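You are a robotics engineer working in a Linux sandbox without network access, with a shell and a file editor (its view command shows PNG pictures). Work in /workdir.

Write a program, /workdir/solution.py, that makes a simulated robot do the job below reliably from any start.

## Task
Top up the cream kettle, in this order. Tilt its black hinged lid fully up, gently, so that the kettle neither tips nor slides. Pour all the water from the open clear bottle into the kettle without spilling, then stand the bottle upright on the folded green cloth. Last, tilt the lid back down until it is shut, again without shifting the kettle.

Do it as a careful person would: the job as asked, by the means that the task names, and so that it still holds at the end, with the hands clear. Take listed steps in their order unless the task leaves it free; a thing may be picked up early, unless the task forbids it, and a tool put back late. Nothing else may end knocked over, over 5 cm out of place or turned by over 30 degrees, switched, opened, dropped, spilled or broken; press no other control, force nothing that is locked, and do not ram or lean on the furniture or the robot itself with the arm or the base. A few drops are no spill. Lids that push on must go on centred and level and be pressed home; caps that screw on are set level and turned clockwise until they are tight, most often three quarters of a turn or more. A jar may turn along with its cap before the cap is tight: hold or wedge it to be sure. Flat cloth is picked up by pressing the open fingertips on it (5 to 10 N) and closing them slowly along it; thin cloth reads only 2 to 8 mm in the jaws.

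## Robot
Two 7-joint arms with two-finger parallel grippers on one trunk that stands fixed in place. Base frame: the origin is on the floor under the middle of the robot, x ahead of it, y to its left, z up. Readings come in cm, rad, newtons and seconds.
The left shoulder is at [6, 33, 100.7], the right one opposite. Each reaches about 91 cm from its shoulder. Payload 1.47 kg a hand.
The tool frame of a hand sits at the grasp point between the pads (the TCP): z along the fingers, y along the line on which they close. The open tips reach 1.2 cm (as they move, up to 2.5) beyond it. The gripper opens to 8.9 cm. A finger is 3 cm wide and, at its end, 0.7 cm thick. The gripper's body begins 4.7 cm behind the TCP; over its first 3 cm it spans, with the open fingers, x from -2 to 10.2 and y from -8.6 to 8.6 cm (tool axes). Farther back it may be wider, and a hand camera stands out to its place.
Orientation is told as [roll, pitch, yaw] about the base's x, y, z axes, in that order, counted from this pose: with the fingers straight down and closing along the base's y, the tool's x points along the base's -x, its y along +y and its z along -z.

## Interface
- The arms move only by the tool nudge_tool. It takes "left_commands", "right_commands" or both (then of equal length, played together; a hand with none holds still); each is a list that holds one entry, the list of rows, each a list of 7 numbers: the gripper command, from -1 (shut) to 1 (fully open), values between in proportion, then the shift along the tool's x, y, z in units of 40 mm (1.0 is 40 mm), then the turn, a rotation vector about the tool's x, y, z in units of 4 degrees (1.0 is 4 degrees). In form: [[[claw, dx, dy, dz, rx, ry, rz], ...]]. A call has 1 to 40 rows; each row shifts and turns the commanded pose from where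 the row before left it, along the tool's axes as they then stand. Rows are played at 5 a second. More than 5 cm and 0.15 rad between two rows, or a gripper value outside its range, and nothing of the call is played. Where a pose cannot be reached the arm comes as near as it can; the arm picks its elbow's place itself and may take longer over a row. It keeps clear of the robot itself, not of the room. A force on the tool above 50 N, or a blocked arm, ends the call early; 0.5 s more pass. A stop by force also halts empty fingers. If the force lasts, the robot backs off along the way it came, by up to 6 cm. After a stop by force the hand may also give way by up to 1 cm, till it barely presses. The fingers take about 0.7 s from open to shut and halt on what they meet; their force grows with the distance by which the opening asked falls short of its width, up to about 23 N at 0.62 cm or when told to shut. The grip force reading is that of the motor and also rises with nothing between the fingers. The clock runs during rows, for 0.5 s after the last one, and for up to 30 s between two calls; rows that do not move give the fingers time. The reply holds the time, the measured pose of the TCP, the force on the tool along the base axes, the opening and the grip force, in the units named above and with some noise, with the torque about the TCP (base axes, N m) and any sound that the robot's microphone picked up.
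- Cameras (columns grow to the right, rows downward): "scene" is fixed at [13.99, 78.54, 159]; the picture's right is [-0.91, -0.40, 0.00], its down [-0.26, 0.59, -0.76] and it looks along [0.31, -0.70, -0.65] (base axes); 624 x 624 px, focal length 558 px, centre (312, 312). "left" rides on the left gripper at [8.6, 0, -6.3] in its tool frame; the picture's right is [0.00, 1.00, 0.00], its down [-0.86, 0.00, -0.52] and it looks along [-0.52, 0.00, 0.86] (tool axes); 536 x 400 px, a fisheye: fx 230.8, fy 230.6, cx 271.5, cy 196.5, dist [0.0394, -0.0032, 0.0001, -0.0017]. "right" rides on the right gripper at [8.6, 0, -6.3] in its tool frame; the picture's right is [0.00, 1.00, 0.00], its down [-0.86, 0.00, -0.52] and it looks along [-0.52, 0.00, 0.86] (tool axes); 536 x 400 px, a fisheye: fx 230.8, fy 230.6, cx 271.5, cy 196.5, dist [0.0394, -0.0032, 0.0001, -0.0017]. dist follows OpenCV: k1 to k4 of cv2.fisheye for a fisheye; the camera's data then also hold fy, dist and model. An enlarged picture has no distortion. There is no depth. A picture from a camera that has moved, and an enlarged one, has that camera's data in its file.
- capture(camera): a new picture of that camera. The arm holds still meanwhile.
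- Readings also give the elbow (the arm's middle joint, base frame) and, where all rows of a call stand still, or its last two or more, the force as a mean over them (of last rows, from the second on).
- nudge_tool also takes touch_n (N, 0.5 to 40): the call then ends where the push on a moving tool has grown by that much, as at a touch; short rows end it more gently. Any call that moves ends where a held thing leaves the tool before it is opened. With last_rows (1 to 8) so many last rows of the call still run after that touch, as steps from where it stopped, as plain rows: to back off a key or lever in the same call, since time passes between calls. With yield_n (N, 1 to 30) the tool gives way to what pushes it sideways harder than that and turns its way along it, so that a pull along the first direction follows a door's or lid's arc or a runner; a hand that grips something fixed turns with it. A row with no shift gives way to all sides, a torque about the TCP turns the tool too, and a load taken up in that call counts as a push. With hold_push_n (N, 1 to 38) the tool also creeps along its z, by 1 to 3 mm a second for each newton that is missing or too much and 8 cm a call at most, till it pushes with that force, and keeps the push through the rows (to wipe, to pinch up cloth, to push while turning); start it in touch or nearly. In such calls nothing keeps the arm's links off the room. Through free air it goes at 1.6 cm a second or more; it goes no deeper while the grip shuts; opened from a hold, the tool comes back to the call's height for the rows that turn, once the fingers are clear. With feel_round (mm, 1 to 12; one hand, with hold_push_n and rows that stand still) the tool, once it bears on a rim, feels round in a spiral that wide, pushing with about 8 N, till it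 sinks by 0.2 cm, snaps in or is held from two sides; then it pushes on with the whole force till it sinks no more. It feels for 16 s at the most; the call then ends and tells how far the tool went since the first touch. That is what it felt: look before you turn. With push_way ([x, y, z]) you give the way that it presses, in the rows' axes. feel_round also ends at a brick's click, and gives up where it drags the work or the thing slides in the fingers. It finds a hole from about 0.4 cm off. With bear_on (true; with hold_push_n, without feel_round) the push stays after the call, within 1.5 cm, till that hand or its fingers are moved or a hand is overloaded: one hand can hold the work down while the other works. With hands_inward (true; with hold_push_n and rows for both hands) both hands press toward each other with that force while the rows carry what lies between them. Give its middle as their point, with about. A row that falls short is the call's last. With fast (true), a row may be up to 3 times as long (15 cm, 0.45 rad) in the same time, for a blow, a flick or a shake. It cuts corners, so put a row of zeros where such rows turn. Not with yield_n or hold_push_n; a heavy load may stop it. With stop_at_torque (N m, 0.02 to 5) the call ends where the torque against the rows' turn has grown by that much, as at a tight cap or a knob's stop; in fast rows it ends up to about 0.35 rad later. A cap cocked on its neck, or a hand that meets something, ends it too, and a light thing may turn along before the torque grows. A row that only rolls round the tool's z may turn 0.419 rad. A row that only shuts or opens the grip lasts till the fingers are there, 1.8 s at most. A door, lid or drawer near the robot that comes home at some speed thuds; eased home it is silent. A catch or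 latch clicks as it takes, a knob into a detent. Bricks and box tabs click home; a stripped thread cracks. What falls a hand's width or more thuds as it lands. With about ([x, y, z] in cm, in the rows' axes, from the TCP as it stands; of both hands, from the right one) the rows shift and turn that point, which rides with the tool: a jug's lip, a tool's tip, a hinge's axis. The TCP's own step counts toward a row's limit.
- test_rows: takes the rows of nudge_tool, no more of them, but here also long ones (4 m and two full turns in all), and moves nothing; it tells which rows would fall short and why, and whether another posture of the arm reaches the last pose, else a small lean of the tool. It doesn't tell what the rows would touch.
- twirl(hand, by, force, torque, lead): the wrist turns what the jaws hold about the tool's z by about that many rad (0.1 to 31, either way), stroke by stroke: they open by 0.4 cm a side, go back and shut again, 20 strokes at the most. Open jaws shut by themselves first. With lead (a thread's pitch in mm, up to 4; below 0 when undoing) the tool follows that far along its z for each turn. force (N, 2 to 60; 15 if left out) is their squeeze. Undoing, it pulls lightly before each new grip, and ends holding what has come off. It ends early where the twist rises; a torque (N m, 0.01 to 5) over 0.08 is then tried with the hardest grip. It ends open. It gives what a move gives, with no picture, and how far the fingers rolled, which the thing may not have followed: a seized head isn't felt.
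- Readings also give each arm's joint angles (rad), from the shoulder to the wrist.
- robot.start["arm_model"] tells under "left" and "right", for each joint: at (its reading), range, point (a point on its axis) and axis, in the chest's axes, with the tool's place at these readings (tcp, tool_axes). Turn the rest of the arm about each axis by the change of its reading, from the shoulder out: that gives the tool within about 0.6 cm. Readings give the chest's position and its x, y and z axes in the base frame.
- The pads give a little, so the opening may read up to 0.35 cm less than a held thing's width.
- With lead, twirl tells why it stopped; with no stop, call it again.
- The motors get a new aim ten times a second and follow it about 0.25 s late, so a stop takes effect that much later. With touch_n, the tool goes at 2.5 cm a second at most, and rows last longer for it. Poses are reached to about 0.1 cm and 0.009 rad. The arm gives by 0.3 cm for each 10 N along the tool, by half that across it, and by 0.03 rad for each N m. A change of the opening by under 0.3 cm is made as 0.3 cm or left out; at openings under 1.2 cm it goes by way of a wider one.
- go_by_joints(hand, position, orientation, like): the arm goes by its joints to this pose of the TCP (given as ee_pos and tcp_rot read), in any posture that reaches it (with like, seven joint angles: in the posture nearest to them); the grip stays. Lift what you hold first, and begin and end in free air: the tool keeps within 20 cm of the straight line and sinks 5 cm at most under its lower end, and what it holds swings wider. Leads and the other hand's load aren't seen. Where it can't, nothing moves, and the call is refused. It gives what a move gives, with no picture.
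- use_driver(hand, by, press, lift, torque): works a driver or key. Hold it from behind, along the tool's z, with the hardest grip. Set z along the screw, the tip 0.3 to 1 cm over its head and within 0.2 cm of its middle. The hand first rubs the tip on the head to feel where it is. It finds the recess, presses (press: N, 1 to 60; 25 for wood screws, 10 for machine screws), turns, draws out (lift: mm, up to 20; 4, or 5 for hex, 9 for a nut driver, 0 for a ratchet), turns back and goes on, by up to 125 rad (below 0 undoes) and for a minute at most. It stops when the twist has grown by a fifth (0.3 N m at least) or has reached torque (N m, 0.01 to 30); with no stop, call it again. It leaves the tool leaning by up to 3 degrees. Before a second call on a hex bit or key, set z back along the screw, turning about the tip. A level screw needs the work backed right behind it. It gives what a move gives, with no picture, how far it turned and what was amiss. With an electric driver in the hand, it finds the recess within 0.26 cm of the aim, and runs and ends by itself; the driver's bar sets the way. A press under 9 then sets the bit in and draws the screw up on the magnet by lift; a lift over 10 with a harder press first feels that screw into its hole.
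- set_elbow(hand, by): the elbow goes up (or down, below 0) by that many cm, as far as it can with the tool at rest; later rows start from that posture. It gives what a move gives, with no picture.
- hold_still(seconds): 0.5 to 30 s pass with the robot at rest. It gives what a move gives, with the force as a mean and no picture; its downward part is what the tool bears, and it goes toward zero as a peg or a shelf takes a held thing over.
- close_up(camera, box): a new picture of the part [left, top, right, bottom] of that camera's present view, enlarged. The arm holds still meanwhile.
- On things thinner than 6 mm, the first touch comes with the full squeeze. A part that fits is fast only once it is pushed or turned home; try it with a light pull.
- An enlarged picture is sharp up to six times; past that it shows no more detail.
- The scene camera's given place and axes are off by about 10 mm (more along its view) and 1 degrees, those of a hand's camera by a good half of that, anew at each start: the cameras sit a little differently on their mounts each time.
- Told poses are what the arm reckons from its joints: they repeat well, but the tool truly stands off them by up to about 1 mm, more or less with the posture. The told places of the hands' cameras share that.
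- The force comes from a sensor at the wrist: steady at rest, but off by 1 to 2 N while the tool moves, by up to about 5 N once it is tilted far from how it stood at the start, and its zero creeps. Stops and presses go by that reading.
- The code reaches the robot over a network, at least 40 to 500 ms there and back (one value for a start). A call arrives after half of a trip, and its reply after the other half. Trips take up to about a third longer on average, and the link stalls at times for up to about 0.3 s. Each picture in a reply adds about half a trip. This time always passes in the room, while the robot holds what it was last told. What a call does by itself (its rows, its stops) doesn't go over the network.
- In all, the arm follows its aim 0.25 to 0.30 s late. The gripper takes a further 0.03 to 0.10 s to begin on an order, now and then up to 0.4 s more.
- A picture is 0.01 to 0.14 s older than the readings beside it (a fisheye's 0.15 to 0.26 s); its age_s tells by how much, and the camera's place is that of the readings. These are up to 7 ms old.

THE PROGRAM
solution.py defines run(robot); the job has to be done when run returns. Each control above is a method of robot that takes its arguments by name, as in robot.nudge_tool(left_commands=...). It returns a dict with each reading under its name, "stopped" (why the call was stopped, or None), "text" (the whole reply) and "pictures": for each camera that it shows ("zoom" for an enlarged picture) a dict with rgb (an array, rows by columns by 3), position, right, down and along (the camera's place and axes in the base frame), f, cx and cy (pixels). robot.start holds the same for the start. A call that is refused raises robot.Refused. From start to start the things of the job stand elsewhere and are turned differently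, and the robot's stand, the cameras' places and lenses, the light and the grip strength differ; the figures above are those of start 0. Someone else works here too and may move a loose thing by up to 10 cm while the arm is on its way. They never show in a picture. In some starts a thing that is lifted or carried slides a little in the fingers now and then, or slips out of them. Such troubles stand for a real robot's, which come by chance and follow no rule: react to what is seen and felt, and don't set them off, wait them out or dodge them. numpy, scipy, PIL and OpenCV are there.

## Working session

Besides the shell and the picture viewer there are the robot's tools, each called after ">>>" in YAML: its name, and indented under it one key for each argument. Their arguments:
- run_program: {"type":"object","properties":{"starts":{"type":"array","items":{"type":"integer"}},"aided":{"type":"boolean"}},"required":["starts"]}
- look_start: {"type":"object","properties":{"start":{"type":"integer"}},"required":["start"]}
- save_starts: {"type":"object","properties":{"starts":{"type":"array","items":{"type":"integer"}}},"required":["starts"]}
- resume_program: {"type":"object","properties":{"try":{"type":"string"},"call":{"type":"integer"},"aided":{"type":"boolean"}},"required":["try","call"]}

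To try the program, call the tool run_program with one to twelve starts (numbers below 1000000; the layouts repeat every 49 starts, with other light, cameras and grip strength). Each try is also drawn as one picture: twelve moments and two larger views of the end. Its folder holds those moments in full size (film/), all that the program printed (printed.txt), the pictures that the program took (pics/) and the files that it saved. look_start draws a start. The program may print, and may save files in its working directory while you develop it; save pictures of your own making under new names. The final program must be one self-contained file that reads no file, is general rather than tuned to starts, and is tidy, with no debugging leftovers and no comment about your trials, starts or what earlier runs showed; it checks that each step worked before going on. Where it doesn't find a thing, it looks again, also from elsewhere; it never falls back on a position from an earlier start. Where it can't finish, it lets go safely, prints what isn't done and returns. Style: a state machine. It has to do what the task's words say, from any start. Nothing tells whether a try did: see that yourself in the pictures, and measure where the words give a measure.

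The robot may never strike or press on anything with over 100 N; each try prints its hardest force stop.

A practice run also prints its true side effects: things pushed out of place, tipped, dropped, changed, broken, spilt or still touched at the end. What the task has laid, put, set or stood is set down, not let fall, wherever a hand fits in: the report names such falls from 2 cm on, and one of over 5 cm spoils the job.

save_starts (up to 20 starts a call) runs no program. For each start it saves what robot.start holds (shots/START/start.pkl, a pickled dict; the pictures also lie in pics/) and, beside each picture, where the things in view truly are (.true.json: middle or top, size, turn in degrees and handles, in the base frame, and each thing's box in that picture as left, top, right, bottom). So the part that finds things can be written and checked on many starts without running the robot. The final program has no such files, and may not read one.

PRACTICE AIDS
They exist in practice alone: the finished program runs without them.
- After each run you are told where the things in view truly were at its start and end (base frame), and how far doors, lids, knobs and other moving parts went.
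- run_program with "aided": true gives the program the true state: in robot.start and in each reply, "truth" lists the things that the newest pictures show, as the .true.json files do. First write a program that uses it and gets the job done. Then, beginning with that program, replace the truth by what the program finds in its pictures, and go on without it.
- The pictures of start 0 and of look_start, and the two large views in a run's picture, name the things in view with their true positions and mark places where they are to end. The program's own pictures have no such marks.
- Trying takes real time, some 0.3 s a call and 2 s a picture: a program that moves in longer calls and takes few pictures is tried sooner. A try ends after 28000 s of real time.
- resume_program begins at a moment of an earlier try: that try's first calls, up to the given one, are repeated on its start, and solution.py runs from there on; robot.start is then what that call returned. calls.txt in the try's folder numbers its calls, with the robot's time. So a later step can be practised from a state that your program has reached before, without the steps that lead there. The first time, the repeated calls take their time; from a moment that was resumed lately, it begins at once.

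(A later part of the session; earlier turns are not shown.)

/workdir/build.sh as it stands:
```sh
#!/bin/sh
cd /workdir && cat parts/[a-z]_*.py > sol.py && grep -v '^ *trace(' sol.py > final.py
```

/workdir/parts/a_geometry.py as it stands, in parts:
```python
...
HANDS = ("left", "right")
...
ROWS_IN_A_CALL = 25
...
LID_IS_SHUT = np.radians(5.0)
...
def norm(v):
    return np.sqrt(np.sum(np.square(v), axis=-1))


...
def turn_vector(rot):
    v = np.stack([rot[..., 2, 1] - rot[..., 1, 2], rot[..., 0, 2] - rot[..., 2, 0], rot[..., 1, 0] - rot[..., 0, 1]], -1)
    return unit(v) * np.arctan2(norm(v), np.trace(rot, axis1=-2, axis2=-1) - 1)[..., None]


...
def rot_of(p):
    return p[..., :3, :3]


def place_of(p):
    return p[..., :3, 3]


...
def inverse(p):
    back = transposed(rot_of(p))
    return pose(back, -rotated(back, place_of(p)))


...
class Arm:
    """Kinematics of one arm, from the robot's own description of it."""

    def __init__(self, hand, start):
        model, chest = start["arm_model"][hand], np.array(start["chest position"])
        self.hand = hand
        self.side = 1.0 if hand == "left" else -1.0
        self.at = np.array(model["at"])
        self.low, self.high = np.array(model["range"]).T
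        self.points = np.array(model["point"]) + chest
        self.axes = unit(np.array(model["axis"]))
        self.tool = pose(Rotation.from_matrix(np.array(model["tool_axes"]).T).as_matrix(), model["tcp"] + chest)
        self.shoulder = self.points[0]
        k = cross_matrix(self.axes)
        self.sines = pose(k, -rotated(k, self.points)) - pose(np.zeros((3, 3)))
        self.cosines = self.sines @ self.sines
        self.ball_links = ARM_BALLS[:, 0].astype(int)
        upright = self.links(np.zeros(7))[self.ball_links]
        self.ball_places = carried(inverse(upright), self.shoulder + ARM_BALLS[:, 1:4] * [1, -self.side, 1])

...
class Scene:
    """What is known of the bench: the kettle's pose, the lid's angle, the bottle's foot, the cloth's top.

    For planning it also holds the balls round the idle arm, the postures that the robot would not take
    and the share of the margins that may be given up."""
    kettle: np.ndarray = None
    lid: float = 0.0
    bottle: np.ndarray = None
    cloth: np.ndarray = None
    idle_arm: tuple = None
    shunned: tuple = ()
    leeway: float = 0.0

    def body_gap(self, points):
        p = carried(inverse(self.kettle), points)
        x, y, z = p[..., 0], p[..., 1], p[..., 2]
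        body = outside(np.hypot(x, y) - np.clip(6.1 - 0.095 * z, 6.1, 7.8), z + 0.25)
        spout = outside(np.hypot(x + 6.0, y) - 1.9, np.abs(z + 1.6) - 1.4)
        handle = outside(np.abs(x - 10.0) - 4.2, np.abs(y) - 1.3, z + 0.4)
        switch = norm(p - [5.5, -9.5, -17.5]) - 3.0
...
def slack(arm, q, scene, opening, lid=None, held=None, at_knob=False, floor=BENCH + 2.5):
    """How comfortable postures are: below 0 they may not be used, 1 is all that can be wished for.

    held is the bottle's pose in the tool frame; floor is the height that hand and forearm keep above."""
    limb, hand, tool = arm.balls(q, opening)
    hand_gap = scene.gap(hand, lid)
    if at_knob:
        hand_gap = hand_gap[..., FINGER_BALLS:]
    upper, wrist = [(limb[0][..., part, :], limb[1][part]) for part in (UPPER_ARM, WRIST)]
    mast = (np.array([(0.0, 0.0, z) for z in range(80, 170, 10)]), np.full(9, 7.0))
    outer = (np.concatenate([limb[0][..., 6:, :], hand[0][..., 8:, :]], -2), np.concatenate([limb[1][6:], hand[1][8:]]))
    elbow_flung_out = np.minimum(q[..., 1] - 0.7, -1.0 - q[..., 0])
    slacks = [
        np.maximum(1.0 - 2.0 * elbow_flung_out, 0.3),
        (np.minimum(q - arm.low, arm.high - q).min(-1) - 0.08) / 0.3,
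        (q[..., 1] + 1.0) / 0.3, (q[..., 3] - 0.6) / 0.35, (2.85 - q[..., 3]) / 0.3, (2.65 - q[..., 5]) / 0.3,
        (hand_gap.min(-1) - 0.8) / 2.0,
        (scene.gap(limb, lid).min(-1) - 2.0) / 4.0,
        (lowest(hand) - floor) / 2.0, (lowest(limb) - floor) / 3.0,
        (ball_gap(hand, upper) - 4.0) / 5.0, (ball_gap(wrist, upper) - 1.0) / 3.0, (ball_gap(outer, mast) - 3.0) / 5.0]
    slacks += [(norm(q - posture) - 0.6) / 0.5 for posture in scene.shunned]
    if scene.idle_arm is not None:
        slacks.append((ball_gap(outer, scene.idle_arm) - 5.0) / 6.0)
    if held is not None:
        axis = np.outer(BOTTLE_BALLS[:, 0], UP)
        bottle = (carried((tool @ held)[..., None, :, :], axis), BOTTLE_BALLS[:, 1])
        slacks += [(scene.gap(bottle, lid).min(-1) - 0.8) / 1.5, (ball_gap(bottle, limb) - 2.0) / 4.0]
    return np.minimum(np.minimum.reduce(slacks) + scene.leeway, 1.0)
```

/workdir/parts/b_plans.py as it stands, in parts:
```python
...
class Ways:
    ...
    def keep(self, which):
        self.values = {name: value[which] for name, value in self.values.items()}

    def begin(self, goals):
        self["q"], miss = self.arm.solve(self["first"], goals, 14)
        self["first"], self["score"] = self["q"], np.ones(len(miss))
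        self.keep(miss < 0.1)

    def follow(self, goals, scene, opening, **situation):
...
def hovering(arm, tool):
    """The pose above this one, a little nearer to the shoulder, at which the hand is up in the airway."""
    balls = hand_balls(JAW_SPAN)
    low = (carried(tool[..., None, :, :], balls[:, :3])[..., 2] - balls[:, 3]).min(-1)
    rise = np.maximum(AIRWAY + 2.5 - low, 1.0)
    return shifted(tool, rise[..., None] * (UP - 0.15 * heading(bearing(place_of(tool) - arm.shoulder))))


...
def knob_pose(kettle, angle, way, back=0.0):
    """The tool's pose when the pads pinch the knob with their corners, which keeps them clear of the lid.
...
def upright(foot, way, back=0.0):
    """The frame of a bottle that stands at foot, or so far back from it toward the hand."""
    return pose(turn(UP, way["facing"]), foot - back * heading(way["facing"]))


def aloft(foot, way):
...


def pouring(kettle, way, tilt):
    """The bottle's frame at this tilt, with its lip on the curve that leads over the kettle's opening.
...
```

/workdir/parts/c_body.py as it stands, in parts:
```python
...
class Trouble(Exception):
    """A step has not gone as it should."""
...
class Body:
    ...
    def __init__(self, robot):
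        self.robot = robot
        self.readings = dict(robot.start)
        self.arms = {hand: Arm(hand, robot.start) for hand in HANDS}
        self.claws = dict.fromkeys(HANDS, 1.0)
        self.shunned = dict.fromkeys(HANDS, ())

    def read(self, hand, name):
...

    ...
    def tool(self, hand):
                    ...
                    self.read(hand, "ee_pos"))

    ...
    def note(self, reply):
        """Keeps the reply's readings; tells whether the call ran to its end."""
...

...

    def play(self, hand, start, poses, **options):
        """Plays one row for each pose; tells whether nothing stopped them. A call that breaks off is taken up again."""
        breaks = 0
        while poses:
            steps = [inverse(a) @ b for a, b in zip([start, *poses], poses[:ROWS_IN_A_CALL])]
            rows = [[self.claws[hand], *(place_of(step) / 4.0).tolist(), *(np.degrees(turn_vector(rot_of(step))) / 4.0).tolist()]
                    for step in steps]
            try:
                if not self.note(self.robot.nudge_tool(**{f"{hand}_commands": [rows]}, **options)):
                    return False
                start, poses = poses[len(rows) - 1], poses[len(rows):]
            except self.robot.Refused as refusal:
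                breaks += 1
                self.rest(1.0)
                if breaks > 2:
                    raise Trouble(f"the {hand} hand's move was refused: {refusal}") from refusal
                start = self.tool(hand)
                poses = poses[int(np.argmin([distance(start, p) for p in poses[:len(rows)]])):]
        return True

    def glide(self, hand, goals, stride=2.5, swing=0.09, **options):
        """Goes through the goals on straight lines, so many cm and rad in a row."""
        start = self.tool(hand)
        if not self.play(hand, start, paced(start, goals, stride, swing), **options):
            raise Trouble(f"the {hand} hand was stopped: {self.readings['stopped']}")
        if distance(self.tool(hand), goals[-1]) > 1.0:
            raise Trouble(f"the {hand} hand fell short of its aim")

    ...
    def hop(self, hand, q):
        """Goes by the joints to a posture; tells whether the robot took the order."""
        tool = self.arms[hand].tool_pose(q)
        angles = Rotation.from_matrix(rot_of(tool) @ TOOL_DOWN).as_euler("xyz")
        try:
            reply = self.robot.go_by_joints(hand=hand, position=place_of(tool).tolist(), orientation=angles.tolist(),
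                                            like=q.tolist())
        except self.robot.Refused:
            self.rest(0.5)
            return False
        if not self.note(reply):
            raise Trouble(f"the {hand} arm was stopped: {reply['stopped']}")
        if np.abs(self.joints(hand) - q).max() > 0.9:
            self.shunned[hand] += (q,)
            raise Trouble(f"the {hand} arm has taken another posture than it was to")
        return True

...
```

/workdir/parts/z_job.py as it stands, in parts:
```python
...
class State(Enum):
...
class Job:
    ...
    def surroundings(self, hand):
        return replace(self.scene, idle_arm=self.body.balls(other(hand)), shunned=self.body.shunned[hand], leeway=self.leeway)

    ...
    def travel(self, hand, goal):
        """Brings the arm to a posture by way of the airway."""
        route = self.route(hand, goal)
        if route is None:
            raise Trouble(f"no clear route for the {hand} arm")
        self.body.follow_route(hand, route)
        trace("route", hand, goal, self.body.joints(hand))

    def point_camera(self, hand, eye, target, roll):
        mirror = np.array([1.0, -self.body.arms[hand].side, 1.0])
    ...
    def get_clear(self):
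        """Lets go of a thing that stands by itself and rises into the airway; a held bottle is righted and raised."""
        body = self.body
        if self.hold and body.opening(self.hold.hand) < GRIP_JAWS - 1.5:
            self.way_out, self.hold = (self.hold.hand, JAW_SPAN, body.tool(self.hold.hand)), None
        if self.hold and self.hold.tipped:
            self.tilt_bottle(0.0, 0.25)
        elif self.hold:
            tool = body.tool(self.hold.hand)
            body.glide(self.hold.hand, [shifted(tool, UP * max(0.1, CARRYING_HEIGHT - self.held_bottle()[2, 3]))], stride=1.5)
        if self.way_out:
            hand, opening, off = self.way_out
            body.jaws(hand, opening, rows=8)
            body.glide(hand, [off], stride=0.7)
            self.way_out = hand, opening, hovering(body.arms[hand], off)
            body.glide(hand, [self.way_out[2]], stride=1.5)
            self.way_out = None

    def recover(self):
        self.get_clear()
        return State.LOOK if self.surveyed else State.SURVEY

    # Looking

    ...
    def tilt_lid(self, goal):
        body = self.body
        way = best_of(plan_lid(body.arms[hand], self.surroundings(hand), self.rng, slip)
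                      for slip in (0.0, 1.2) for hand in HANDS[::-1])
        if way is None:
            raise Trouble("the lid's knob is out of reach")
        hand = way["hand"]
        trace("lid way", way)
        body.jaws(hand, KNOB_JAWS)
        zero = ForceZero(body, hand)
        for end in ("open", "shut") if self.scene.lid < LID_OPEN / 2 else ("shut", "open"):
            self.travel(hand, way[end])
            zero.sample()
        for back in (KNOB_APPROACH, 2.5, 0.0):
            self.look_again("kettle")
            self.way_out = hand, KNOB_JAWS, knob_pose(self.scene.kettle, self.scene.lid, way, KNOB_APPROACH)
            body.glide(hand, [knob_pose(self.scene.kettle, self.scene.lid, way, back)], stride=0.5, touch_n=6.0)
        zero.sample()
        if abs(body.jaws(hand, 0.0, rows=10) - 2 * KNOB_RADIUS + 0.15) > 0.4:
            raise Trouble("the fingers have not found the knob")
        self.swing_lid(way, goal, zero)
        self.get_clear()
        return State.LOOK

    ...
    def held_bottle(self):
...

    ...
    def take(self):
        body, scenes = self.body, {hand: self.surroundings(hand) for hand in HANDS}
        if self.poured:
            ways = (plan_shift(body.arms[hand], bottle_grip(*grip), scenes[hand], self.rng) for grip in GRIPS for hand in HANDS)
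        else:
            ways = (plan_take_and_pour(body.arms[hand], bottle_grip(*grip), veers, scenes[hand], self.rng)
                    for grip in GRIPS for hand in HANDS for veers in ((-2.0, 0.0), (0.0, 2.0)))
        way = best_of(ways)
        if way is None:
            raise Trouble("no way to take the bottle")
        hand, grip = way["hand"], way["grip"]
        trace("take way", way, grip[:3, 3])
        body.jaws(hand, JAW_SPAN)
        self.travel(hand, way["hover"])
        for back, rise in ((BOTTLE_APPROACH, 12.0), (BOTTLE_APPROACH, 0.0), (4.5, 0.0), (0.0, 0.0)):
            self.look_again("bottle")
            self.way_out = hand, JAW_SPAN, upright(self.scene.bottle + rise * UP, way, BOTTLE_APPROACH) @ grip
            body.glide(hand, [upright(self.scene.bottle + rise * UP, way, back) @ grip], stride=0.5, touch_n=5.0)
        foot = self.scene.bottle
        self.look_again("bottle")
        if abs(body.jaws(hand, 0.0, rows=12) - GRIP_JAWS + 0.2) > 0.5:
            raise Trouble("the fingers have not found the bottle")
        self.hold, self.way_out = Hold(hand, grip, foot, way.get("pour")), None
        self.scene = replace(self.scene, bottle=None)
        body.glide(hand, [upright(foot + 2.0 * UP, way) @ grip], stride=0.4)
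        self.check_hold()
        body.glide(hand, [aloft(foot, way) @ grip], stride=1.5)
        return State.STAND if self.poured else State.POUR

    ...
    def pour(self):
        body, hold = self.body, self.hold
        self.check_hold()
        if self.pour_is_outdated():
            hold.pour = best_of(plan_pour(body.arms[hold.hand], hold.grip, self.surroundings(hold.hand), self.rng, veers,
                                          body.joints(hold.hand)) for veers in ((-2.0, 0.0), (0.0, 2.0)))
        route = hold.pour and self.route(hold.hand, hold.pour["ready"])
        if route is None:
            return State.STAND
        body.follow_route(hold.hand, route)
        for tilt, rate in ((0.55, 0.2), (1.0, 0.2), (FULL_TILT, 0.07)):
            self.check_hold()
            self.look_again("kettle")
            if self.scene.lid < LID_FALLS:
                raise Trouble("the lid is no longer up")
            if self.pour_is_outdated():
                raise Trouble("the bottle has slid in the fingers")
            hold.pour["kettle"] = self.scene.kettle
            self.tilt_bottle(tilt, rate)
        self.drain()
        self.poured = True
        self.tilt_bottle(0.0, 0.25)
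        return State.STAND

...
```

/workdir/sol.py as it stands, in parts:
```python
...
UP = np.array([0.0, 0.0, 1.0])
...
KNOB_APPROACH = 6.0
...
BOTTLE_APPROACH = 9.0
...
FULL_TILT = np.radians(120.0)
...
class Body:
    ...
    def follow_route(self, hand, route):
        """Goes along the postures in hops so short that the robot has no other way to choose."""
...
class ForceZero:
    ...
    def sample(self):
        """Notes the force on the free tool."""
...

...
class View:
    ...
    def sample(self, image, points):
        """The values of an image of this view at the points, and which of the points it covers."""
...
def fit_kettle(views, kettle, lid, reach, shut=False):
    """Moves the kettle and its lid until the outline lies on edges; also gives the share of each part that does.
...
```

```bash
cd /workdir && cat parts/g_things.py; cat ly.py; cat aided.py; cat stub.py; cat dev.py
```

```text
# ------------------------------------------------------------------------------------------------
# Finding the bottle by the yellow ring on its neck, and the cloth by its green
# ------------------------------------------------------------------------------------------------

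def yellowness(view):
    red, green, blue = np.moveaxis(view.smooth, -1, 0)
    return (np.minimum(red, 1.3 * green) - blue - np.maximum(green - red, 0)) / (red + blue + 30)


def greenness(view):
    red, green, blue = np.moveaxis(view.smooth, -1, 0)
    return (green - np.maximum(red, blue)) / (green + 15)


def ring_places(views, heights):
    """The places at which the views most agree on a small yellow spot."""
    grid = np.concatenate([level_grid(BENCH_FRONT, 96.0, 0.5, height) for height in heights])
    scores = np.zeros(grid.shape[:2])
    for view in views:
        yellow, covered = view.sample(yellowness(view), grid)
        yellow = np.maximum(yellow, np.median(yellow))
        spot = cv2.GaussianBlur(yellow, (0, 0), 1.5) - cv2.GaussianBlur(yellow, (0, 0), 4.0)
        scores += covered * np.tanh(spot / 0.03)
    return best_places(scores, grid, 5, 3.0)


def sight_ring(view, neck, reach):
    """The direction in which the view shows the ring within reach of the pose neck; None if it shows none."""
    ahead = unit(place_of(neck) - view.eye)
    across = unit(np.cross(ahead, [0.3, 0.5, 0.8]))
    axes, step = np.array([across, np.cross(ahead, across)]), 0.07
    offsets = np.arange(-reach - 3, reach + 3, step)
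    plane = place_of(neck) + np.stack(np.meshgrid(offsets, offsets), -1) @ axes
    yellow, covered = view.sample(yellowness(view), plane)
    template = np.zeros((71, 71), np.float32)
    for point in rotated(rot_of(neck), CIRCLE * RING_RADIUS):
        column, row = np.round(axes @ point / step).astype(int) + 35
        template[row, column] += 1.0 if point @ ahead < 0.3 else 0.5
    template = cv2.GaussianBlur(template, (0, 0), 0.17 / step)
    yellow = (np.maximum(yellow - np.median(yellow), 0) * covered).astype(np.float32)
    likeness = cv2.matchTemplate(yellow, template, cv2.TM_CCOEFF_NORMED)
    strength = cv2.matchTemplate(yellow, template / template.sum(), cv2.TM_CCORR)
    row, column = np.unravel_index(np.argmax(likeness * np.minimum(strength, 0.1)), likeness.shape)
    if likeness[row, column] < 0.68 or strength[row, column] < 0.07:
        return None
    return unit(plane[row + 35, column + 35] - view.eye)


def fit_ring(views, neck, reach, doubts):
    """The ring's middle, and how many views show it there; doubts tell how far off it may be along the axes of neck."""
    sightings = [(view.eye, sight_ring(view, neck, reach)) for view in views]
    sightings = [(eye, np.eye(3) - np.outer(sight, sight)) for eye, sight in sightings if sight is not None]
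    belief = rot_of(neck) @ np.diag(np.power(doubts, -2.0)) @ rot_of(neck).T
    for count in range(len(sightings), 0, -1):
        fits = []
        for group in combinations(sightings, count):
            middle = np.linalg.solve(belief + sum(aside / 0.15 ** 2 for _, aside in group),
                                     belief @ place_of(neck) + sum(aside @ eye / 0.15 ** 2 for eye, aside in group))
            if max(norm(aside @ (middle - eye)) for eye, aside in group) < 0.55:
                fits.append(middle)
        if fits:
            return min(fits, key=lambda middle: norm(middle - place_of(neck))), count
    return place_of(neck), 0


def find_cloth(views):
    """The middle of the cloth's top, and the share of the cloth that was seen."""
    step = 0.5
    grid = level_grid(BENCH_FRONT - 10, 100.0, step, BENCH + CLOTH_THICKNESS / 2)
    votes = []
    for view in views:
        green, covered = view.sample(greenness(view), grid)
        votes.append(np.tanh((green - 0.22) / 0.06) * (covered & ~view.hidden(grid)))
    green = np.clip(2 * np.maximum(votes, 0).sum(0) + np.minimum(votes, 0).sum(0), -1, 1).astype(np.float32)
    around, scores = np.stack(np.meshgrid(*[np.arange(-30, 31) * step] * 2, [0.0]), -1)[:, :, 0], []
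    for yaw in np.radians(np.arange(0, 90, 9)):
        beyond = np.abs(around @ turn(UP, yaw)).max(-1) - CLOTH_SIDE / 2
        scores.append(cv2.filter2D(green, -1, ((beyond < 0) - 0.6 * ((beyond > 0) & (beyond < 2.5))).astype(np.float32)))
    scores = np.max(scores, 0)
    middle = best_places(scores, grid, 1, 0.0)[0]
    return middle + CLOTH_THICKNESS / 2 * UP, np.mean(green[norm(grid - middle) < CLOTH_SIDE / 2] > 0.3)


class Eyes:
    """Looks for the things of the job; raises Trouble where one is not to be seen."""

    def __init__(self, cameras):
        self.cameras = cameras

    def calibrate(self, views):
        self.cameras.errors, agreeing = mount_errors(views)
        if min(agreeing[hand] for hand in HANDS) < 60:
            raise Trouble("the cameras' pictures of the bench do not agree")

    def everything(self, bottle):
        views = [self.cameras.wide(camera) for camera in CAMERAS]
        kettle, lid = self.seek_kettle(views)
        return Scene(kettle, lid, self.seek_bottle(views) if bottle else None, self.seek_cloth(views))

    def kettle_views(self, place):
        return self.cameras.all_close(place - 4.0 * UP, 18.0)

    def seek_kettle(self, views):
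        for place in kettle_places(views):
            close = self.kettle_views(place)
            kettle, lid, agreement = search_kettle(close, place)
            if agreement.mean() > 0.6 and agreement[[HANDLE, LID]].min() > 0.45:
                return fit_kettle(close, kettle, 0.0, 0.6, shut=True)[:2] if lid < LID_IS_SHUT else (kettle, lid)
        raise Trouble("the kettle is not to be seen")

    def seek_bottle(self, views):
        for place in ring_places(views, BENCH + RING_HEIGHT + np.array([0.0, CLOTH_THICKNESS])):
            ring, count = fit_ring(self.cameras.all_close(place, 8.0), pose(place=place), 3.0, (5.0, 5.0, 5.0))
            if count >= 2 and -0.7 < ring[2] - RING_HEIGHT - BENCH < CLOTH_THICKNESS + 0.8:
                return ring - RING_HEIGHT * UP
        raise Trouble("no standing bottle is to be seen")

    def seek_cloth(self, views):
        middle, share = find_cloth(views)
        if share < 0.5:
            raise Trouble("the cloth is not to be seen")
        return middle

    def kettle(self, scene):
        views = self.kettle_views(place_of(scene.kettle))
        kettle, lid, agreement = fit_kettle(views, scene.kettle, scene.lid, 1.2, shut=scene.lid < LID_IS_SHUT)
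        if agreement.mean() < 0.5 or agreement[LID] < 0.4:
            raise Trouble("the kettle or its lid is no longer as it was")
        return replace(scene, kettle=kettle, lid=lid)

    def bottle(self, scene):
        neck = pose(place=scene.bottle + RING_HEIGHT * UP)
        views = self.cameras.all_close(place_of(neck), 8.0)
        ring, count = fit_ring(views, neck, 3.0, (1.0, 1.0, 0.2))
        if count == 0 and sum(not view.hidden(place_of(neck)) for view in views) > 0:
            raise Trouble("the bottle is no longer where it was")
        return replace(scene, bottle=ring - RING_HEIGHT * UP)

    def cloth(self, scene):
        return replace(scene, cloth=self.seek_cloth([self.cameras.wide(camera) for camera in CAMERAS]))

    def grip(self, tool, grip):
        """The tool's pose in the frame of the bottle that it holds, which may have slid and turned between the pads.

        A slide counts only if it is more than the cameras that show it can be wrong by."""
        neck = tool @ inverse(grip) @ pose(place=RING_HEIGHT * UP)
        ring, count = fit_ring(self.cameras.all_close(place_of(neck), 8.0), neck, 3.5, (0.5, 0.5, 0.5))
        slide = carried(inverse(neck), ring) * [1.0, 0.0, 1.0]
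        if norm(slide) < (0.5 if count > 1 else 1.0):
            return grip
        lean = pose(turn([0.0, 1.0, 0.0], 0.35 * slide[0] / (RING_HEIGHT - grip[2, 3])), slide)
        return pose(place=RING_HEIGHT * UP) @ inverse(lean) @ pose(place=-RING_HEIGHT * UP) @ grip
from dev import *
import sys
np.set_printoptions(suppress=True,precision=2,linewidth=200)
def G(p,h,f,o=-1.0):
    g=bottle_grip(p,h); g[0,3]=o; return g@pose(turn(UP,np.pi*f))
def clear(g):
    b=hand_balls(GRIP_JAWS)[8:]; sc=Scene(bottle=np.zeros(3)); P=carried(g,b[:,:3])
    return (sc.bottle_gap(P)-b[:,3]).round(1),(P[:,2]-b[:,3]).min().round(1)
if sys.argv[1]=='g':
    for f in(0,1):
        for p in(-45,-30,-10,0,15,25,35,45,55):
            for h in(5,8,11): print(f,p,h,*clear(G(p,h,f)))
    sys.exit()
def lying(x,y,psi):
    z=heading(psi); return pose(np.column_stack([-UP,np.cross(z,-UP),z]),[x,y,BENCH+3.2]-BOTTLE_HEIGHT/2*z)
def plan_pick(arm,bottle,grip,scene,rng):
    def rehearse(ways):
        frame=bottle@pose(turn(UP,ways['roll'])); on,off=frame@grip,frame@pose(place=[-BOTTLE_APPROACH,0,0])@grip
        ways.begin(on)
        ways.follow([on],scene,JAW_SPAN,floor=BENCH-1.5)
        ways.follow([off]+between(off,hovering(arm,off),3),scene,JAW_SPAN,held=inverse(grip))
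        return -np.abs(ways['roll'])
    return search(arm,{'roll':(-.5,.5)},rehearse,rng,150,2)
rng=np.random.default_rng(int(sys.argv[1])); GS=dict(a=(15,9.3,0),b=(-10,11,0),c=(25,7,0),d=(20,11,1),e=(45,11,1),f=(-45,5,0),g=(-30,6,0))
for n in range(110):
    s=rng.integers(49); d,T=load(s); sc=true_scene(T); sc.lid=LID_OPEN; sc.bottle=None
    k=place_of(sc.kettle); c=k+(sc.cloth-k)*rng.uniform(0.1,1); c=c+heading(rng.uniform(0,7))*rng.uniform(3,16); psi=rng.uniform(-np.pi,np.pi); b=lying(c[0],c[1],psi)
    if c[0]<41 or (sc.gap((carried(b,np.outer(BOTTLE_BALLS[:,0],UP)),BOTTLE_BALLS[:,1]))).min()<0: continue
    ok={key:''.join(h[0] for h in HANDS if plan_pick(Arm(h,d),b,G(*g),sc,rng)) for key,g in GS.items()}
    print(s,c[:2].round(0),round(np.degrees(psi)),'kettle',round(norm((c-k)[:2])),' '.join(f'{a}:{v}' for a,v in ok.items() if v),flush=True)
"""Development harness: logging robot and logging eyes (the program itself never sees the truth)."""
import pickle, numpy as np, cv2, traceback
import sol
from sol import *
from dev import true_scene
D=np.degrees; OUT=[]; JOB=[]
def say(*a):
    if not OUT: OUT.append(open('trace.txt','w'))
    print(*a,file=OUT[0],flush=True)
class Log:
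    def __init__(s,robot): s.r=robot; s.start=robot.start; s.Refused=robot.Refused; s.log=[]; s.truth={}; s.note(robot.start); s.looks=[]
    def note(s,rep):
        now={t['name']:t for t in rep.get('truth',[])}
        for n,t in now.items():
            if n in s.truth and n in('kettle','folded cleaning cloth','water bottle') and norm(np.array(t['centre'])-s.truth[n]['centre'])>0.45 and not (n=='water bottle' and JOB and JOB[0].hold): say('   [truth]',JOB[0].body.readings['time_s'],n,'moved',s.truth[n]['centre'],'->',t['centre'],t.get('tilt'))
        s.truth.update(now)
    def __getattr__(s,n):
        f=getattr(s.r,n)
        def g(**k):
            try: rep=f(**k)
            except s.Refused as e: say('   [refused]',n,str(e)[:100]); raise
            s.note(rep); s.log.append((n,k,{a:b for a,b in rep.items() if a not in('pictures',)})); return rep
        return g
    def save(s): pickle.dump(s.log,open('log.pkl','wb')); pickle.dump(s.looks,open('looks.pkl','wb'))
def pack(v): return dict(camera=v.camera,carrier=v.carrier,arms=v.arms,error=v.error,picture=dict(v.picture,rgb=cv2.imencode('.png',np.ascontiguousarray(v.picture['rgb']))[1]))
def unpack(d): return View(d['camera'],dict(d['picture'],rgb=cv2.imdecode(d['picture']['rgb'],1)),d['carrier'],d['arms'],d['error'])
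TAKEN=[]
class LogCameras(Cameras):
    def wide(s,c): v=super().wide(c); TAKEN.append(v); return v
    def close(s,*a):
        v=super().close(*a)
        if v and not (TAKEN and TAKEN[-1] is v): TAKEN.append(v)
        return v
def logged(name):
    def g(s,*a,**k):
        TAKEN.clear(); r=s.cameras.body.robot; res=None; msg=''
        try:
            res=getattr(Eyes,name)(s,*a,**k); return res
        except Trouble as t: msg='TROUBLE '+str(t); raise
        finally:
            r.looks.append(dict(kind=name,views=[pack(v) for v in (a[0] if name=='calibrate' else TAKEN)],truth=dict(r.truth),time=JOB[0].body.readings['time_s'],args=None if name=='calibrate' else a,result=res))
            if name=='calibrate': pickle.dump(s.cameras.errors,open('mounts.pkl','wb'))
            try: msg+=errors(name,res,a,r.truth) if r.truth and res is not None else ''
            except KeyError as e: msg+=f'no truth {e}'
            say('    eye',len(r.looks)-1,name,msg)
    return g
def errors(name,res,a,T):
    sc=true_scene(T); t=T['water bottle']; sc.bottle[2]=t['foot_top_z'][0]; out=[]
    if name=='grip':
        b=a[-2]@inverse(res); return f"{fmt(rotated(rot_of(b).T,carried(b,BOTTLE_HEIGHT/2*UP)-t['centre']))} tilt {D(np.arccos(min(1,b[2,2]))):.0f}/{t['tilt']} grip {fmt(place_of(res))}"
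    if name in('everything','kettle'): out.append(f"K{fmt(carried(res.kettle@lid_swing(res.lid),KNOB)-T['kettle lid']['handles'][0])} yaw{D(turn_vector(rot_of(inverse(sc.kettle)@res.kettle)))[2]:.1f} lid{D(res.lid):.1f}/{T['kettle lid']['now']}")
    if name in('everything','bottle') and res.bottle is not None: out.append('B'+fmt(res.bottle-sc.bottle))
    if name in('everything','cloth'): out.append('C'+fmt(res.cloth-sc.cloth))
    return ' '.join(out)
LogEyes=type('LogEyes',(Eyes,),{n:logged(n) for n in('calibrate','everything','kettle','bottle','cloth','grip')})
def fmt(x):
    if isinstance(x,dict): return '{'+' '.join(f'{k}:{fmt(v)}' for k,v in x.items() if k in('hand','score','spin','lean','slip','facing','veer','wary','pour'))+'}'
    if isinstance(x,str) or x is None: return str(x)
    return np.array2string(np.round(x,2),suppress_small=True)
def trace(*a):
    t=JOB[0].body.robot.truth; extra=''
    if a[0]=='route' and np.abs(a[2]-a[3]).max()<0.15: return
    if a[0]=='swing' and t: extra=f"lid {t['kettle lid']['now']} {t['kettle']['centre']} {t['kettle']['yaw']} {t['kettle']['tilt']}"
    say('   ',*map(fmt,a),extra)
def both(*a):
    say(*a)
    if a[0].startswith(('  ','Could','The')): print(*a)
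def run(robot):
    robot=Log(robot); sol.trace=trace; sol.print=both; sol.Eyes=LogEyes; sol.Cameras=LogCameras
    try:
        JOB.append(Job(robot)); JOB[0].run()
    finally: robot.save()
import sys; sys.path.insert(0,'/workdir')
import aided
def run(robot): aided.run(robot)
import pickle, json, numpy as np
import sol
from sol import *
from tab import truth
def true_scene(T):
    k=T['kettle']; l=T['kettle lid']; yaw=np.arctan2(l['axis'][1],l['axis'][0])-np.pi/2
    R=turn(UP,yaw); K=pose(R,np.array(l['pivot'])-R@HINGE)
    b=T['water bottle']; c=T['folded cleaning cloth']
    return Scene(kettle=K,bottle=np.array(b['centre'][:2]+[BENCH]),cloth=np.array(c['centre'][:2]+[BENCH+2.1]))
def load(s):
    return pickle.load(open(f'/workdir/shots/{s}/start.pkl','rb')), truth(s)
```

```bash
cd /workdir && python3 - <<'EOF'
import re
def sub(path, old, new, count=1):
    s=open(path).read(); assert s.count(old)>=1,(path,old); 
    if count==1: assert s.count(old)==1,(path,old,s.count(old))
    open(path,'w').write(s.replace(old,new))
# 1 kettle agreement
sub('parts/g_things.py','''            if agreement.mean() > 0.6 and agreement[[HANDLE, LID]].min() > 0.45:''','''            if agreement.mean() > 0.6 and agreement[HANDLE] > 0.45 and agreement[LID] > 0.35:''')
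sub('parts/g_things.py','''        kettle, lid, agreement = fit_kettle(views, scene.kettle, scene.lid, 1.2, shut=scene.lid < LID_IS_SHUT)
        if agreement.mean() < 0.5 or agreement[LID] < 0.4:''','''        shut = scene.lid < LID_IS_SHUT
        kettle, lid, agreement = fit_kettle(views, scene.kettle, scene.lid, 1.2, shut)
        if agreement.mean() < 0.5 or agreement[LID] < 0.35 and not shut:''')
# 2 dead ends
sub('parts/a_geometry.py','''    """Kinematics of one arm, from the robot's own description of it."""
''','''    """Kinematics of one arm, from the robot's own description of it.

    It also keeps the postures that the robot would not take, and those from which it would not go on as planned."""
''')
sub('parts/a_geometry.py','''        self.hand = hand
        self.side''','''        self.hand, self.shunned, self.dead_ends = hand, [], []
        self.side''')
sub('parts/a_geometry.py','''    For planning it also holds the balls round the idle arm, the postures that the robot would not take
    and the share of the margins that may be given up."""''','''    For planning it also holds the balls round the idle arm and the share of the margins that may be given up."""''')
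sub('parts/a_geometry.py','''    shunned: tuple = ()
''','')
sub('parts/a_geometry.py','in scene.shunned]','in arm.shunned]')
sub('parts/b_plans.py','''        self.keep(miss < 0.1)
''','''        self.keep(np.all([miss < 0.1, *(norm(self["q"] - posture) > 0.5 for posture in self.arm.dead_ends)], 0))
''')
sub('parts/c_body.py','''        self.shunned = dict.fromkeys(HANDS, ())
''','')
sub('parts/c_body.py','''            self.shunned[hand] += (q,)
''','''            self.arms[hand].shunned.append(q)
''')
sub('parts/z_job.py',''', shunned=self.body.shunned[hand]''','')
sub('parts/c_body.py','''    def play(self, hand, start, poses, **options):
        """Plays one row for each pose; tells whether nothing stopped them. A call that breaks off is taken up again."""
        breaks = 0
        while poses:
            steps = [inverse(a) @ b for a, b in zip([start, *poses], poses[:ROWS_IN_A_CALL])]
            rows = [[self.claws[hand], *(place_of(step) / 4.0).tolist(), *(np.degrees(turn_vector(rot_of(step))) / 4.0).tolist()]
                    for step in steps]
            try:
                if not self.note(self.robot.nudge_tool(**{f"{hand}_commands": [rows]}, **options)):
                    return False
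                start, poses = poses[len(rows) - 1], poses[len(rows):]
''','''    def commands(self, hand, start, poses):
        """The rows that lead from start through the poses."""
        steps = [inverse(a) @ b for a, b in zip([start, *poses], poses)]
        rows = [np.append(place_of(step), np.degrees(turn_vector(rot_of(step)))) / 4.0 for step in steps]
        return {f"{hand}_commands": [[[self.claws[hand], *row.tolist()] for row in rows]]}

    def confirm(self, way, poses):
        """Has the robot confirm that it can go through the way's poses from where it stands."""
        hand = way["hand"]
        if "fall short" in self.robot.test_rows(**self.commands(hand, self.tool(hand), poses))["text"]:
            self.arms[hand].dead_ends.append(way["first"])
            raise Trouble(f"the {hand} arm would not get all the way")

    def play(self, hand, start, poses, **options):
        """Plays one row for each pose; tells whether nothing stopped them. A call that breaks off is taken up again."""
        breaks = 0
        while poses:
            batch = poses[:ROWS_IN_A_CALL]
            try:
                if not self.note(self.robot.nudge_tool(**self.commands(hand, start, batch), **options)):
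                    return False
                start, poses = batch[-1], poses[len(batch):]
''')
sub('parts/c_body.py','for p in poses[:len(rows)]]','for p in batch]')
sub('parts/c_body.py','''    def glide(self, hand, goals, stride=2.5, swing=0.09, **options):''','''    def glide(self, hand, goals, stride=2.5, swing=0.09, within=1.0, **options):''')
sub('parts/c_body.py','''goals[-1]) > 1.0:''','''goals[-1]) > within:''')
# 3 get clear
sub('parts/z_job.py','''            body.glide(hand, [off], stride=0.7)
            self.way_out = hand, opening, hovering(body.arms[hand], off)
            body.glide(hand, [self.way_out[2]], stride=1.5)
''','''            body.glide(hand, [off], stride=0.7, within=np.inf)
            self.way_out = hand, opening, hovering(body.arms[hand], body.tool(hand))
            body.glide(hand, [self.way_out[2]], stride=1.5, within=np.inf)
''')
sub('parts/z_job.py','''CARRYING_HEIGHT - self.held_bottle()[2, 3]))], stride=1.5)''','''CARRYING_HEIGHT - self.held_bottle()[2, 3]))], 1.5, within=np.inf)''')
EOF
ls runs | tail -30; cat solution.py; cat runs/028_start18/trace.txt | tail -40
```

```text
026_start12
026_start13
026_start14
026_start5
026_start7
026_start8
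027_start11
028_start15
028_start16
028_start17
028_start18
028_start19
028_start20
028_start23
028_start24
028_start25
028_start26
028_start27
028_start29
029_start79
029_start80
029_start81
029_start82
029_start83
029_start84
029_start85
029_start86
030_start80
030_start84
031_start84
def run(robot):
    s=robot.start
    print({k:v for k,v in s.items() if k not in('pictures','truth','text')}); print(s['text'])
    for dz in (-1.5,):
        r=robot.test_rows(right_commands=[[[0.1,0,0,dz/6,0,0,0]]*6]); print(r['text'])
    for i in range(3):
        r=robot.nudge_tool(right_commands=[[[0.1,0,0,-0.15,0,0,0]]*3]); print(r['text'])
  no standing bottle is to be seen
    eye 32 everything TROUBLE no standing bottle is to be seen
  no standing bottle is to be seen
    eye 33 everything TROUBLE no standing bottle is to be seen
  no standing bottle is to be seen
    eye 34 everything TROUBLE no standing bottle is to be seen
  no standing bottle is to be seen
    eye 35 everything TROUBLE no standing bottle is to be seen
  no standing bottle is to be seen
  not everything was found
564 s: get clear
564 s: see what is left to do
    eye 36 everything TROUBLE no standing bottle is to be seen
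  no standing bottle is to be seen
    eye 37 everything TROUBLE no standing bottle is to be seen
  no standing bottle is to be seen
    eye 38 everything TROUBLE no standing bottle is to be seen
  no standing bottle is to be seen
    eye 39 everything TROUBLE no standing bottle is to be seen
  no standing bottle is to be seen
    eye 40 everything TROUBLE no standing bottle is to be seen
  no standing bottle is to be seen
  not everything was found
660 s: get clear
660 s: see what is left to do
    route right [ 0.2  -0.8  -0.96  1.87  0.58  1.67 -1.18] [ 0.05 -0.65 -0.95  1.85  0.7   1.78 -1.29] 
    eye 41 everything TROUBLE no standing bottle is to be seen
  no standing bottle is to be seen
    eye 42 everything TROUBLE no standing bottle is to be seen
  no standing bottle is to be seen
    eye 43 everything TROUBLE no standing bottle is to be seen
  no standing bottle is to be seen
    eye 44 everything TROUBLE no standing bottle is to be seen
  no standing bottle is to be seen
    route right [ 0.2  -0.79 -0.96  1.87  0.58  1.67 -1.19] [ 0.04 -0.65 -0.95  1.85  0.7   1.78 -1.3 ] 
    eye 45 everything TROUBLE no standing bottle is to be seen
  no standing bottle is to be seen
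  not everything was found
761 s: get clear
Could not see what is left to do. Not done: standing the empty bottle on the cloth, shutting the lid.
```

```bash
cd /workdir && python3 - <<'EOF'
def sub(path, old, new):
    s=open(path).read(); assert s.count(old)==1,(path,old,s.count(old))
    open(path,'w').write(s.replace(old,new))
J='parts/z_job.py'
sub(J,'''            zero.sample()
        for back in (KNOB_APPROACH, 2.5, 0.0):
''','''            zero.sample()
        stages = [(self.scene.lid, KNOB_APPROACH), *product(np.linspace(self.scene.lid, goal, 10), [0.0]), (goal, KNOB_APPROACH)]
        body.confirm(way, [knob_pose(self.scene.kettle, angle, way, back) for angle, back in stages])
        for back in (KNOB_APPROACH, 2.5, 0.0):
''')
sub(J,'''        for back, rise in ((BOTTLE_APPROACH, 12.0), (BOTTLE_APPROACH, 0.0), (4.5, 0.0), (0.0, 0.0)):
''','''        stages = ((BOTTLE_APPROACH, 12.0), (BOTTLE_APPROACH, 0.0), (4.5, 0.0), (0.0, 0.0))
        frames = [upright(self.scene.bottle + rise * UP, way, back) for back, rise in stages] + [aloft(self.scene.bottle, way)]
        body.confirm(way, [frame @ grip for frame in frames])
        for back, rise in stages:
''')
sub(J,'''        body.follow_route(hold.hand, route)
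''','''        body.follow_route(hold.hand, route)
        body.confirm(hold.pour, [pouring(self.scene.kettle, hold.pour, tilt) @ hold.grip for tilt in np.linspace(0, FULL_TILT, 25)])
''')
sub(J,'''        body.follow_route(hand, route)
        for rise in (14.0, 4.0):
''','''        body.follow_route(hand, route)
        body.confirm(way, [upright(foot, way, back) @ self.hold.grip for back in (0.0, BOTTLE_APPROACH)])
        for rise in (14.0, 4.0):
''')
sub(J,'''        self.get_clear()
        return State.LOOK if self.surveyed''','''        self.get_clear()
        if self.hold:
            self.hold.pour = None
        return State.LOOK if self.surveyed''')
EOF
./build.sh && python3 -c "import sol" && sed -n 1,75p runs/028_start18/trace.txt | cut -c1-200 | grep -v swing; ls runs/028_start18; sed -n 170,195p runs/028_start18/calls.txt
```

```text
0 s: survey the bench
    eye 0 calibrate 
48 s: see what is left to do
    eye 1 everything K[ 0.22 -0.02 -0.01] yaw0.7 lid-0.0/-0.0 B[ 0.08 -0.14 -0.03] C[ 0.  -0.3 -0.1]
48 s: tilt the lid up
    lid way {spin:-2.04 lean:1.07 slip:0. score:1. hand:right} 
    eye 2 kettle K[ 0.34 -0.07  0.02] yaw0.6 lid-0.0/-0.0
    eye 3 kettle K[ 0.34 -0.    0.02] yaw0.7 lid-0.0/-0.0
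    eye 4 kettle K[ 0.38 -0.01  0.02] yaw0.7 lid-0.0/-0.0
157 s: see what is left to do
    eye 5 everything K[ 0.18  0.06 -0.03] yaw0.6 lid81.3/82.0 B[ 0.11 -0.14 -0.  ] C[ 0.  -0.3 -0.1]
164 s: take the bottle
    take way {facing:0.56 score:1. hand:left pour:{facing:-0.3 veer:-1.38 wary:0.01 score:1. hand:left}} [-0.6  0.   9.3] 
    eye 6 bottle B[ 0.16 -0.13 -0.02]
    eye 7 bottle B[ 0.19 -0.06 -0.09]
    eye 8 bottle B[ 0.16 -0.04 -0.12]
    eye 9 bottle B[ 0.18 -0.03 -0.16]
    eye 10 bottle B[ 0.17 -0.02 -0.16]
    eye 11 grip [ 0.16  0.03 -0.18] tilt 0/0 grip [-0.65  0.    9.35]
223 s: pour the water into the kettle
    eye 12 grip [ 0.16  0.01 -0.24] tilt 0/1 grip [-0.5   0.    9.46]
    eye 13 grip [ 0.11 -0.03  0.21] tilt 1/0 grip [-0.42  0.    9.12]
    eye 14 kettle K[ 0.19  0.09 -0.01] yaw0.7 lid81.4/82.0
    eye 15 grip [ 0.19 -0.   -0.02] tilt 31/31 grip [-0.53  0.    9.29]
    eye 16 kettle K[ 0.15  0.13 -0.02] yaw0.5 lid81.6/82.0
    eye 17 grip [-0.14  0.05 -0.07] tilt 57/56 grip [-0.    0.    9.89]
    eye 18 kettle K[0.23 0.12 0.04] yaw0.6 lid81.8/82.0
    eye 19 grip [-0.15  0.04  0.29] tilt 120/120 grip [-0.04  0.    9.53]
275 s: stand the bottle down
    eye 20 grip [-0.22 -0.    0.17] tilt 0/2 grip [0.09 0.   9.7 ]
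    stand way {facing:-0.38 score:1. hand:left} [59.5 44.  78. ] 
  the left arm was stopped: stopped (left hand): the held thing left the tool; the commanded pose is now the measured one
280 s: get clear
   [truth] 279.9 water bottle moved [85.2, -7.9, 81.5] -> [84.2, -5.9, 79.2] 90
286 s: see what is left to do
    eye 21 everything TROUBLE no standing bottle is to be seen
  no standing bottle is to be seen
    eye 22 everything TROUBLE no standing bottle is to be seen
  no standing bottle is to be seen
    eye 23 everything TROUBLE no standing bottle is to be seen
  no standing bottle is to be seen
    eye 24 everything TROUBLE no standing bottle is to be seen
  no standing bottle is to be seen
    eye 25 everything TROUBLE no standing bottle is to be seen
  no standing bottle is to be seen
  not everything was found
370 s: get clear
370 s: see what is left to do
calls.txt
film
film.png
log.pkl
looks.pkl
mounts.pkl
pics
printed.txt
solution.py
trace.txt
170 238.4 s nudge_tool
171 238.6 s close_up
172 238.8 s close_up
173 239.1 s close_up
174 239.3 s close_up
175 245.3 s nudge_tool
176 250.9 s nudge_tool
177 256.6 s nudge_tool
178 258.9 s nudge_tool
179 261.5 s hold_still
180 264.1 s hold_still
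181 264.3 s close_up
182 264.5 s close_up
183 270.4 s nudge_tool
184 275.0 s nudge_tool
185 275.2 s close_up
186 275.4 s close_up
187 278.5 s go_by_joints
188 279.9 s go_by_joints
189 283.9 s nudge_tool
190 284.8 s nudge_tool
191 285.7 s nudge_tool
192 287.2 s go_by_joints
193 288.6 s go_by_joints
194 289.9 s go_by_joints
195 291.3 s go_by_joints
```

```bash
cd /workdir && cp stub.py solution.py
```

```text
(no output)
```

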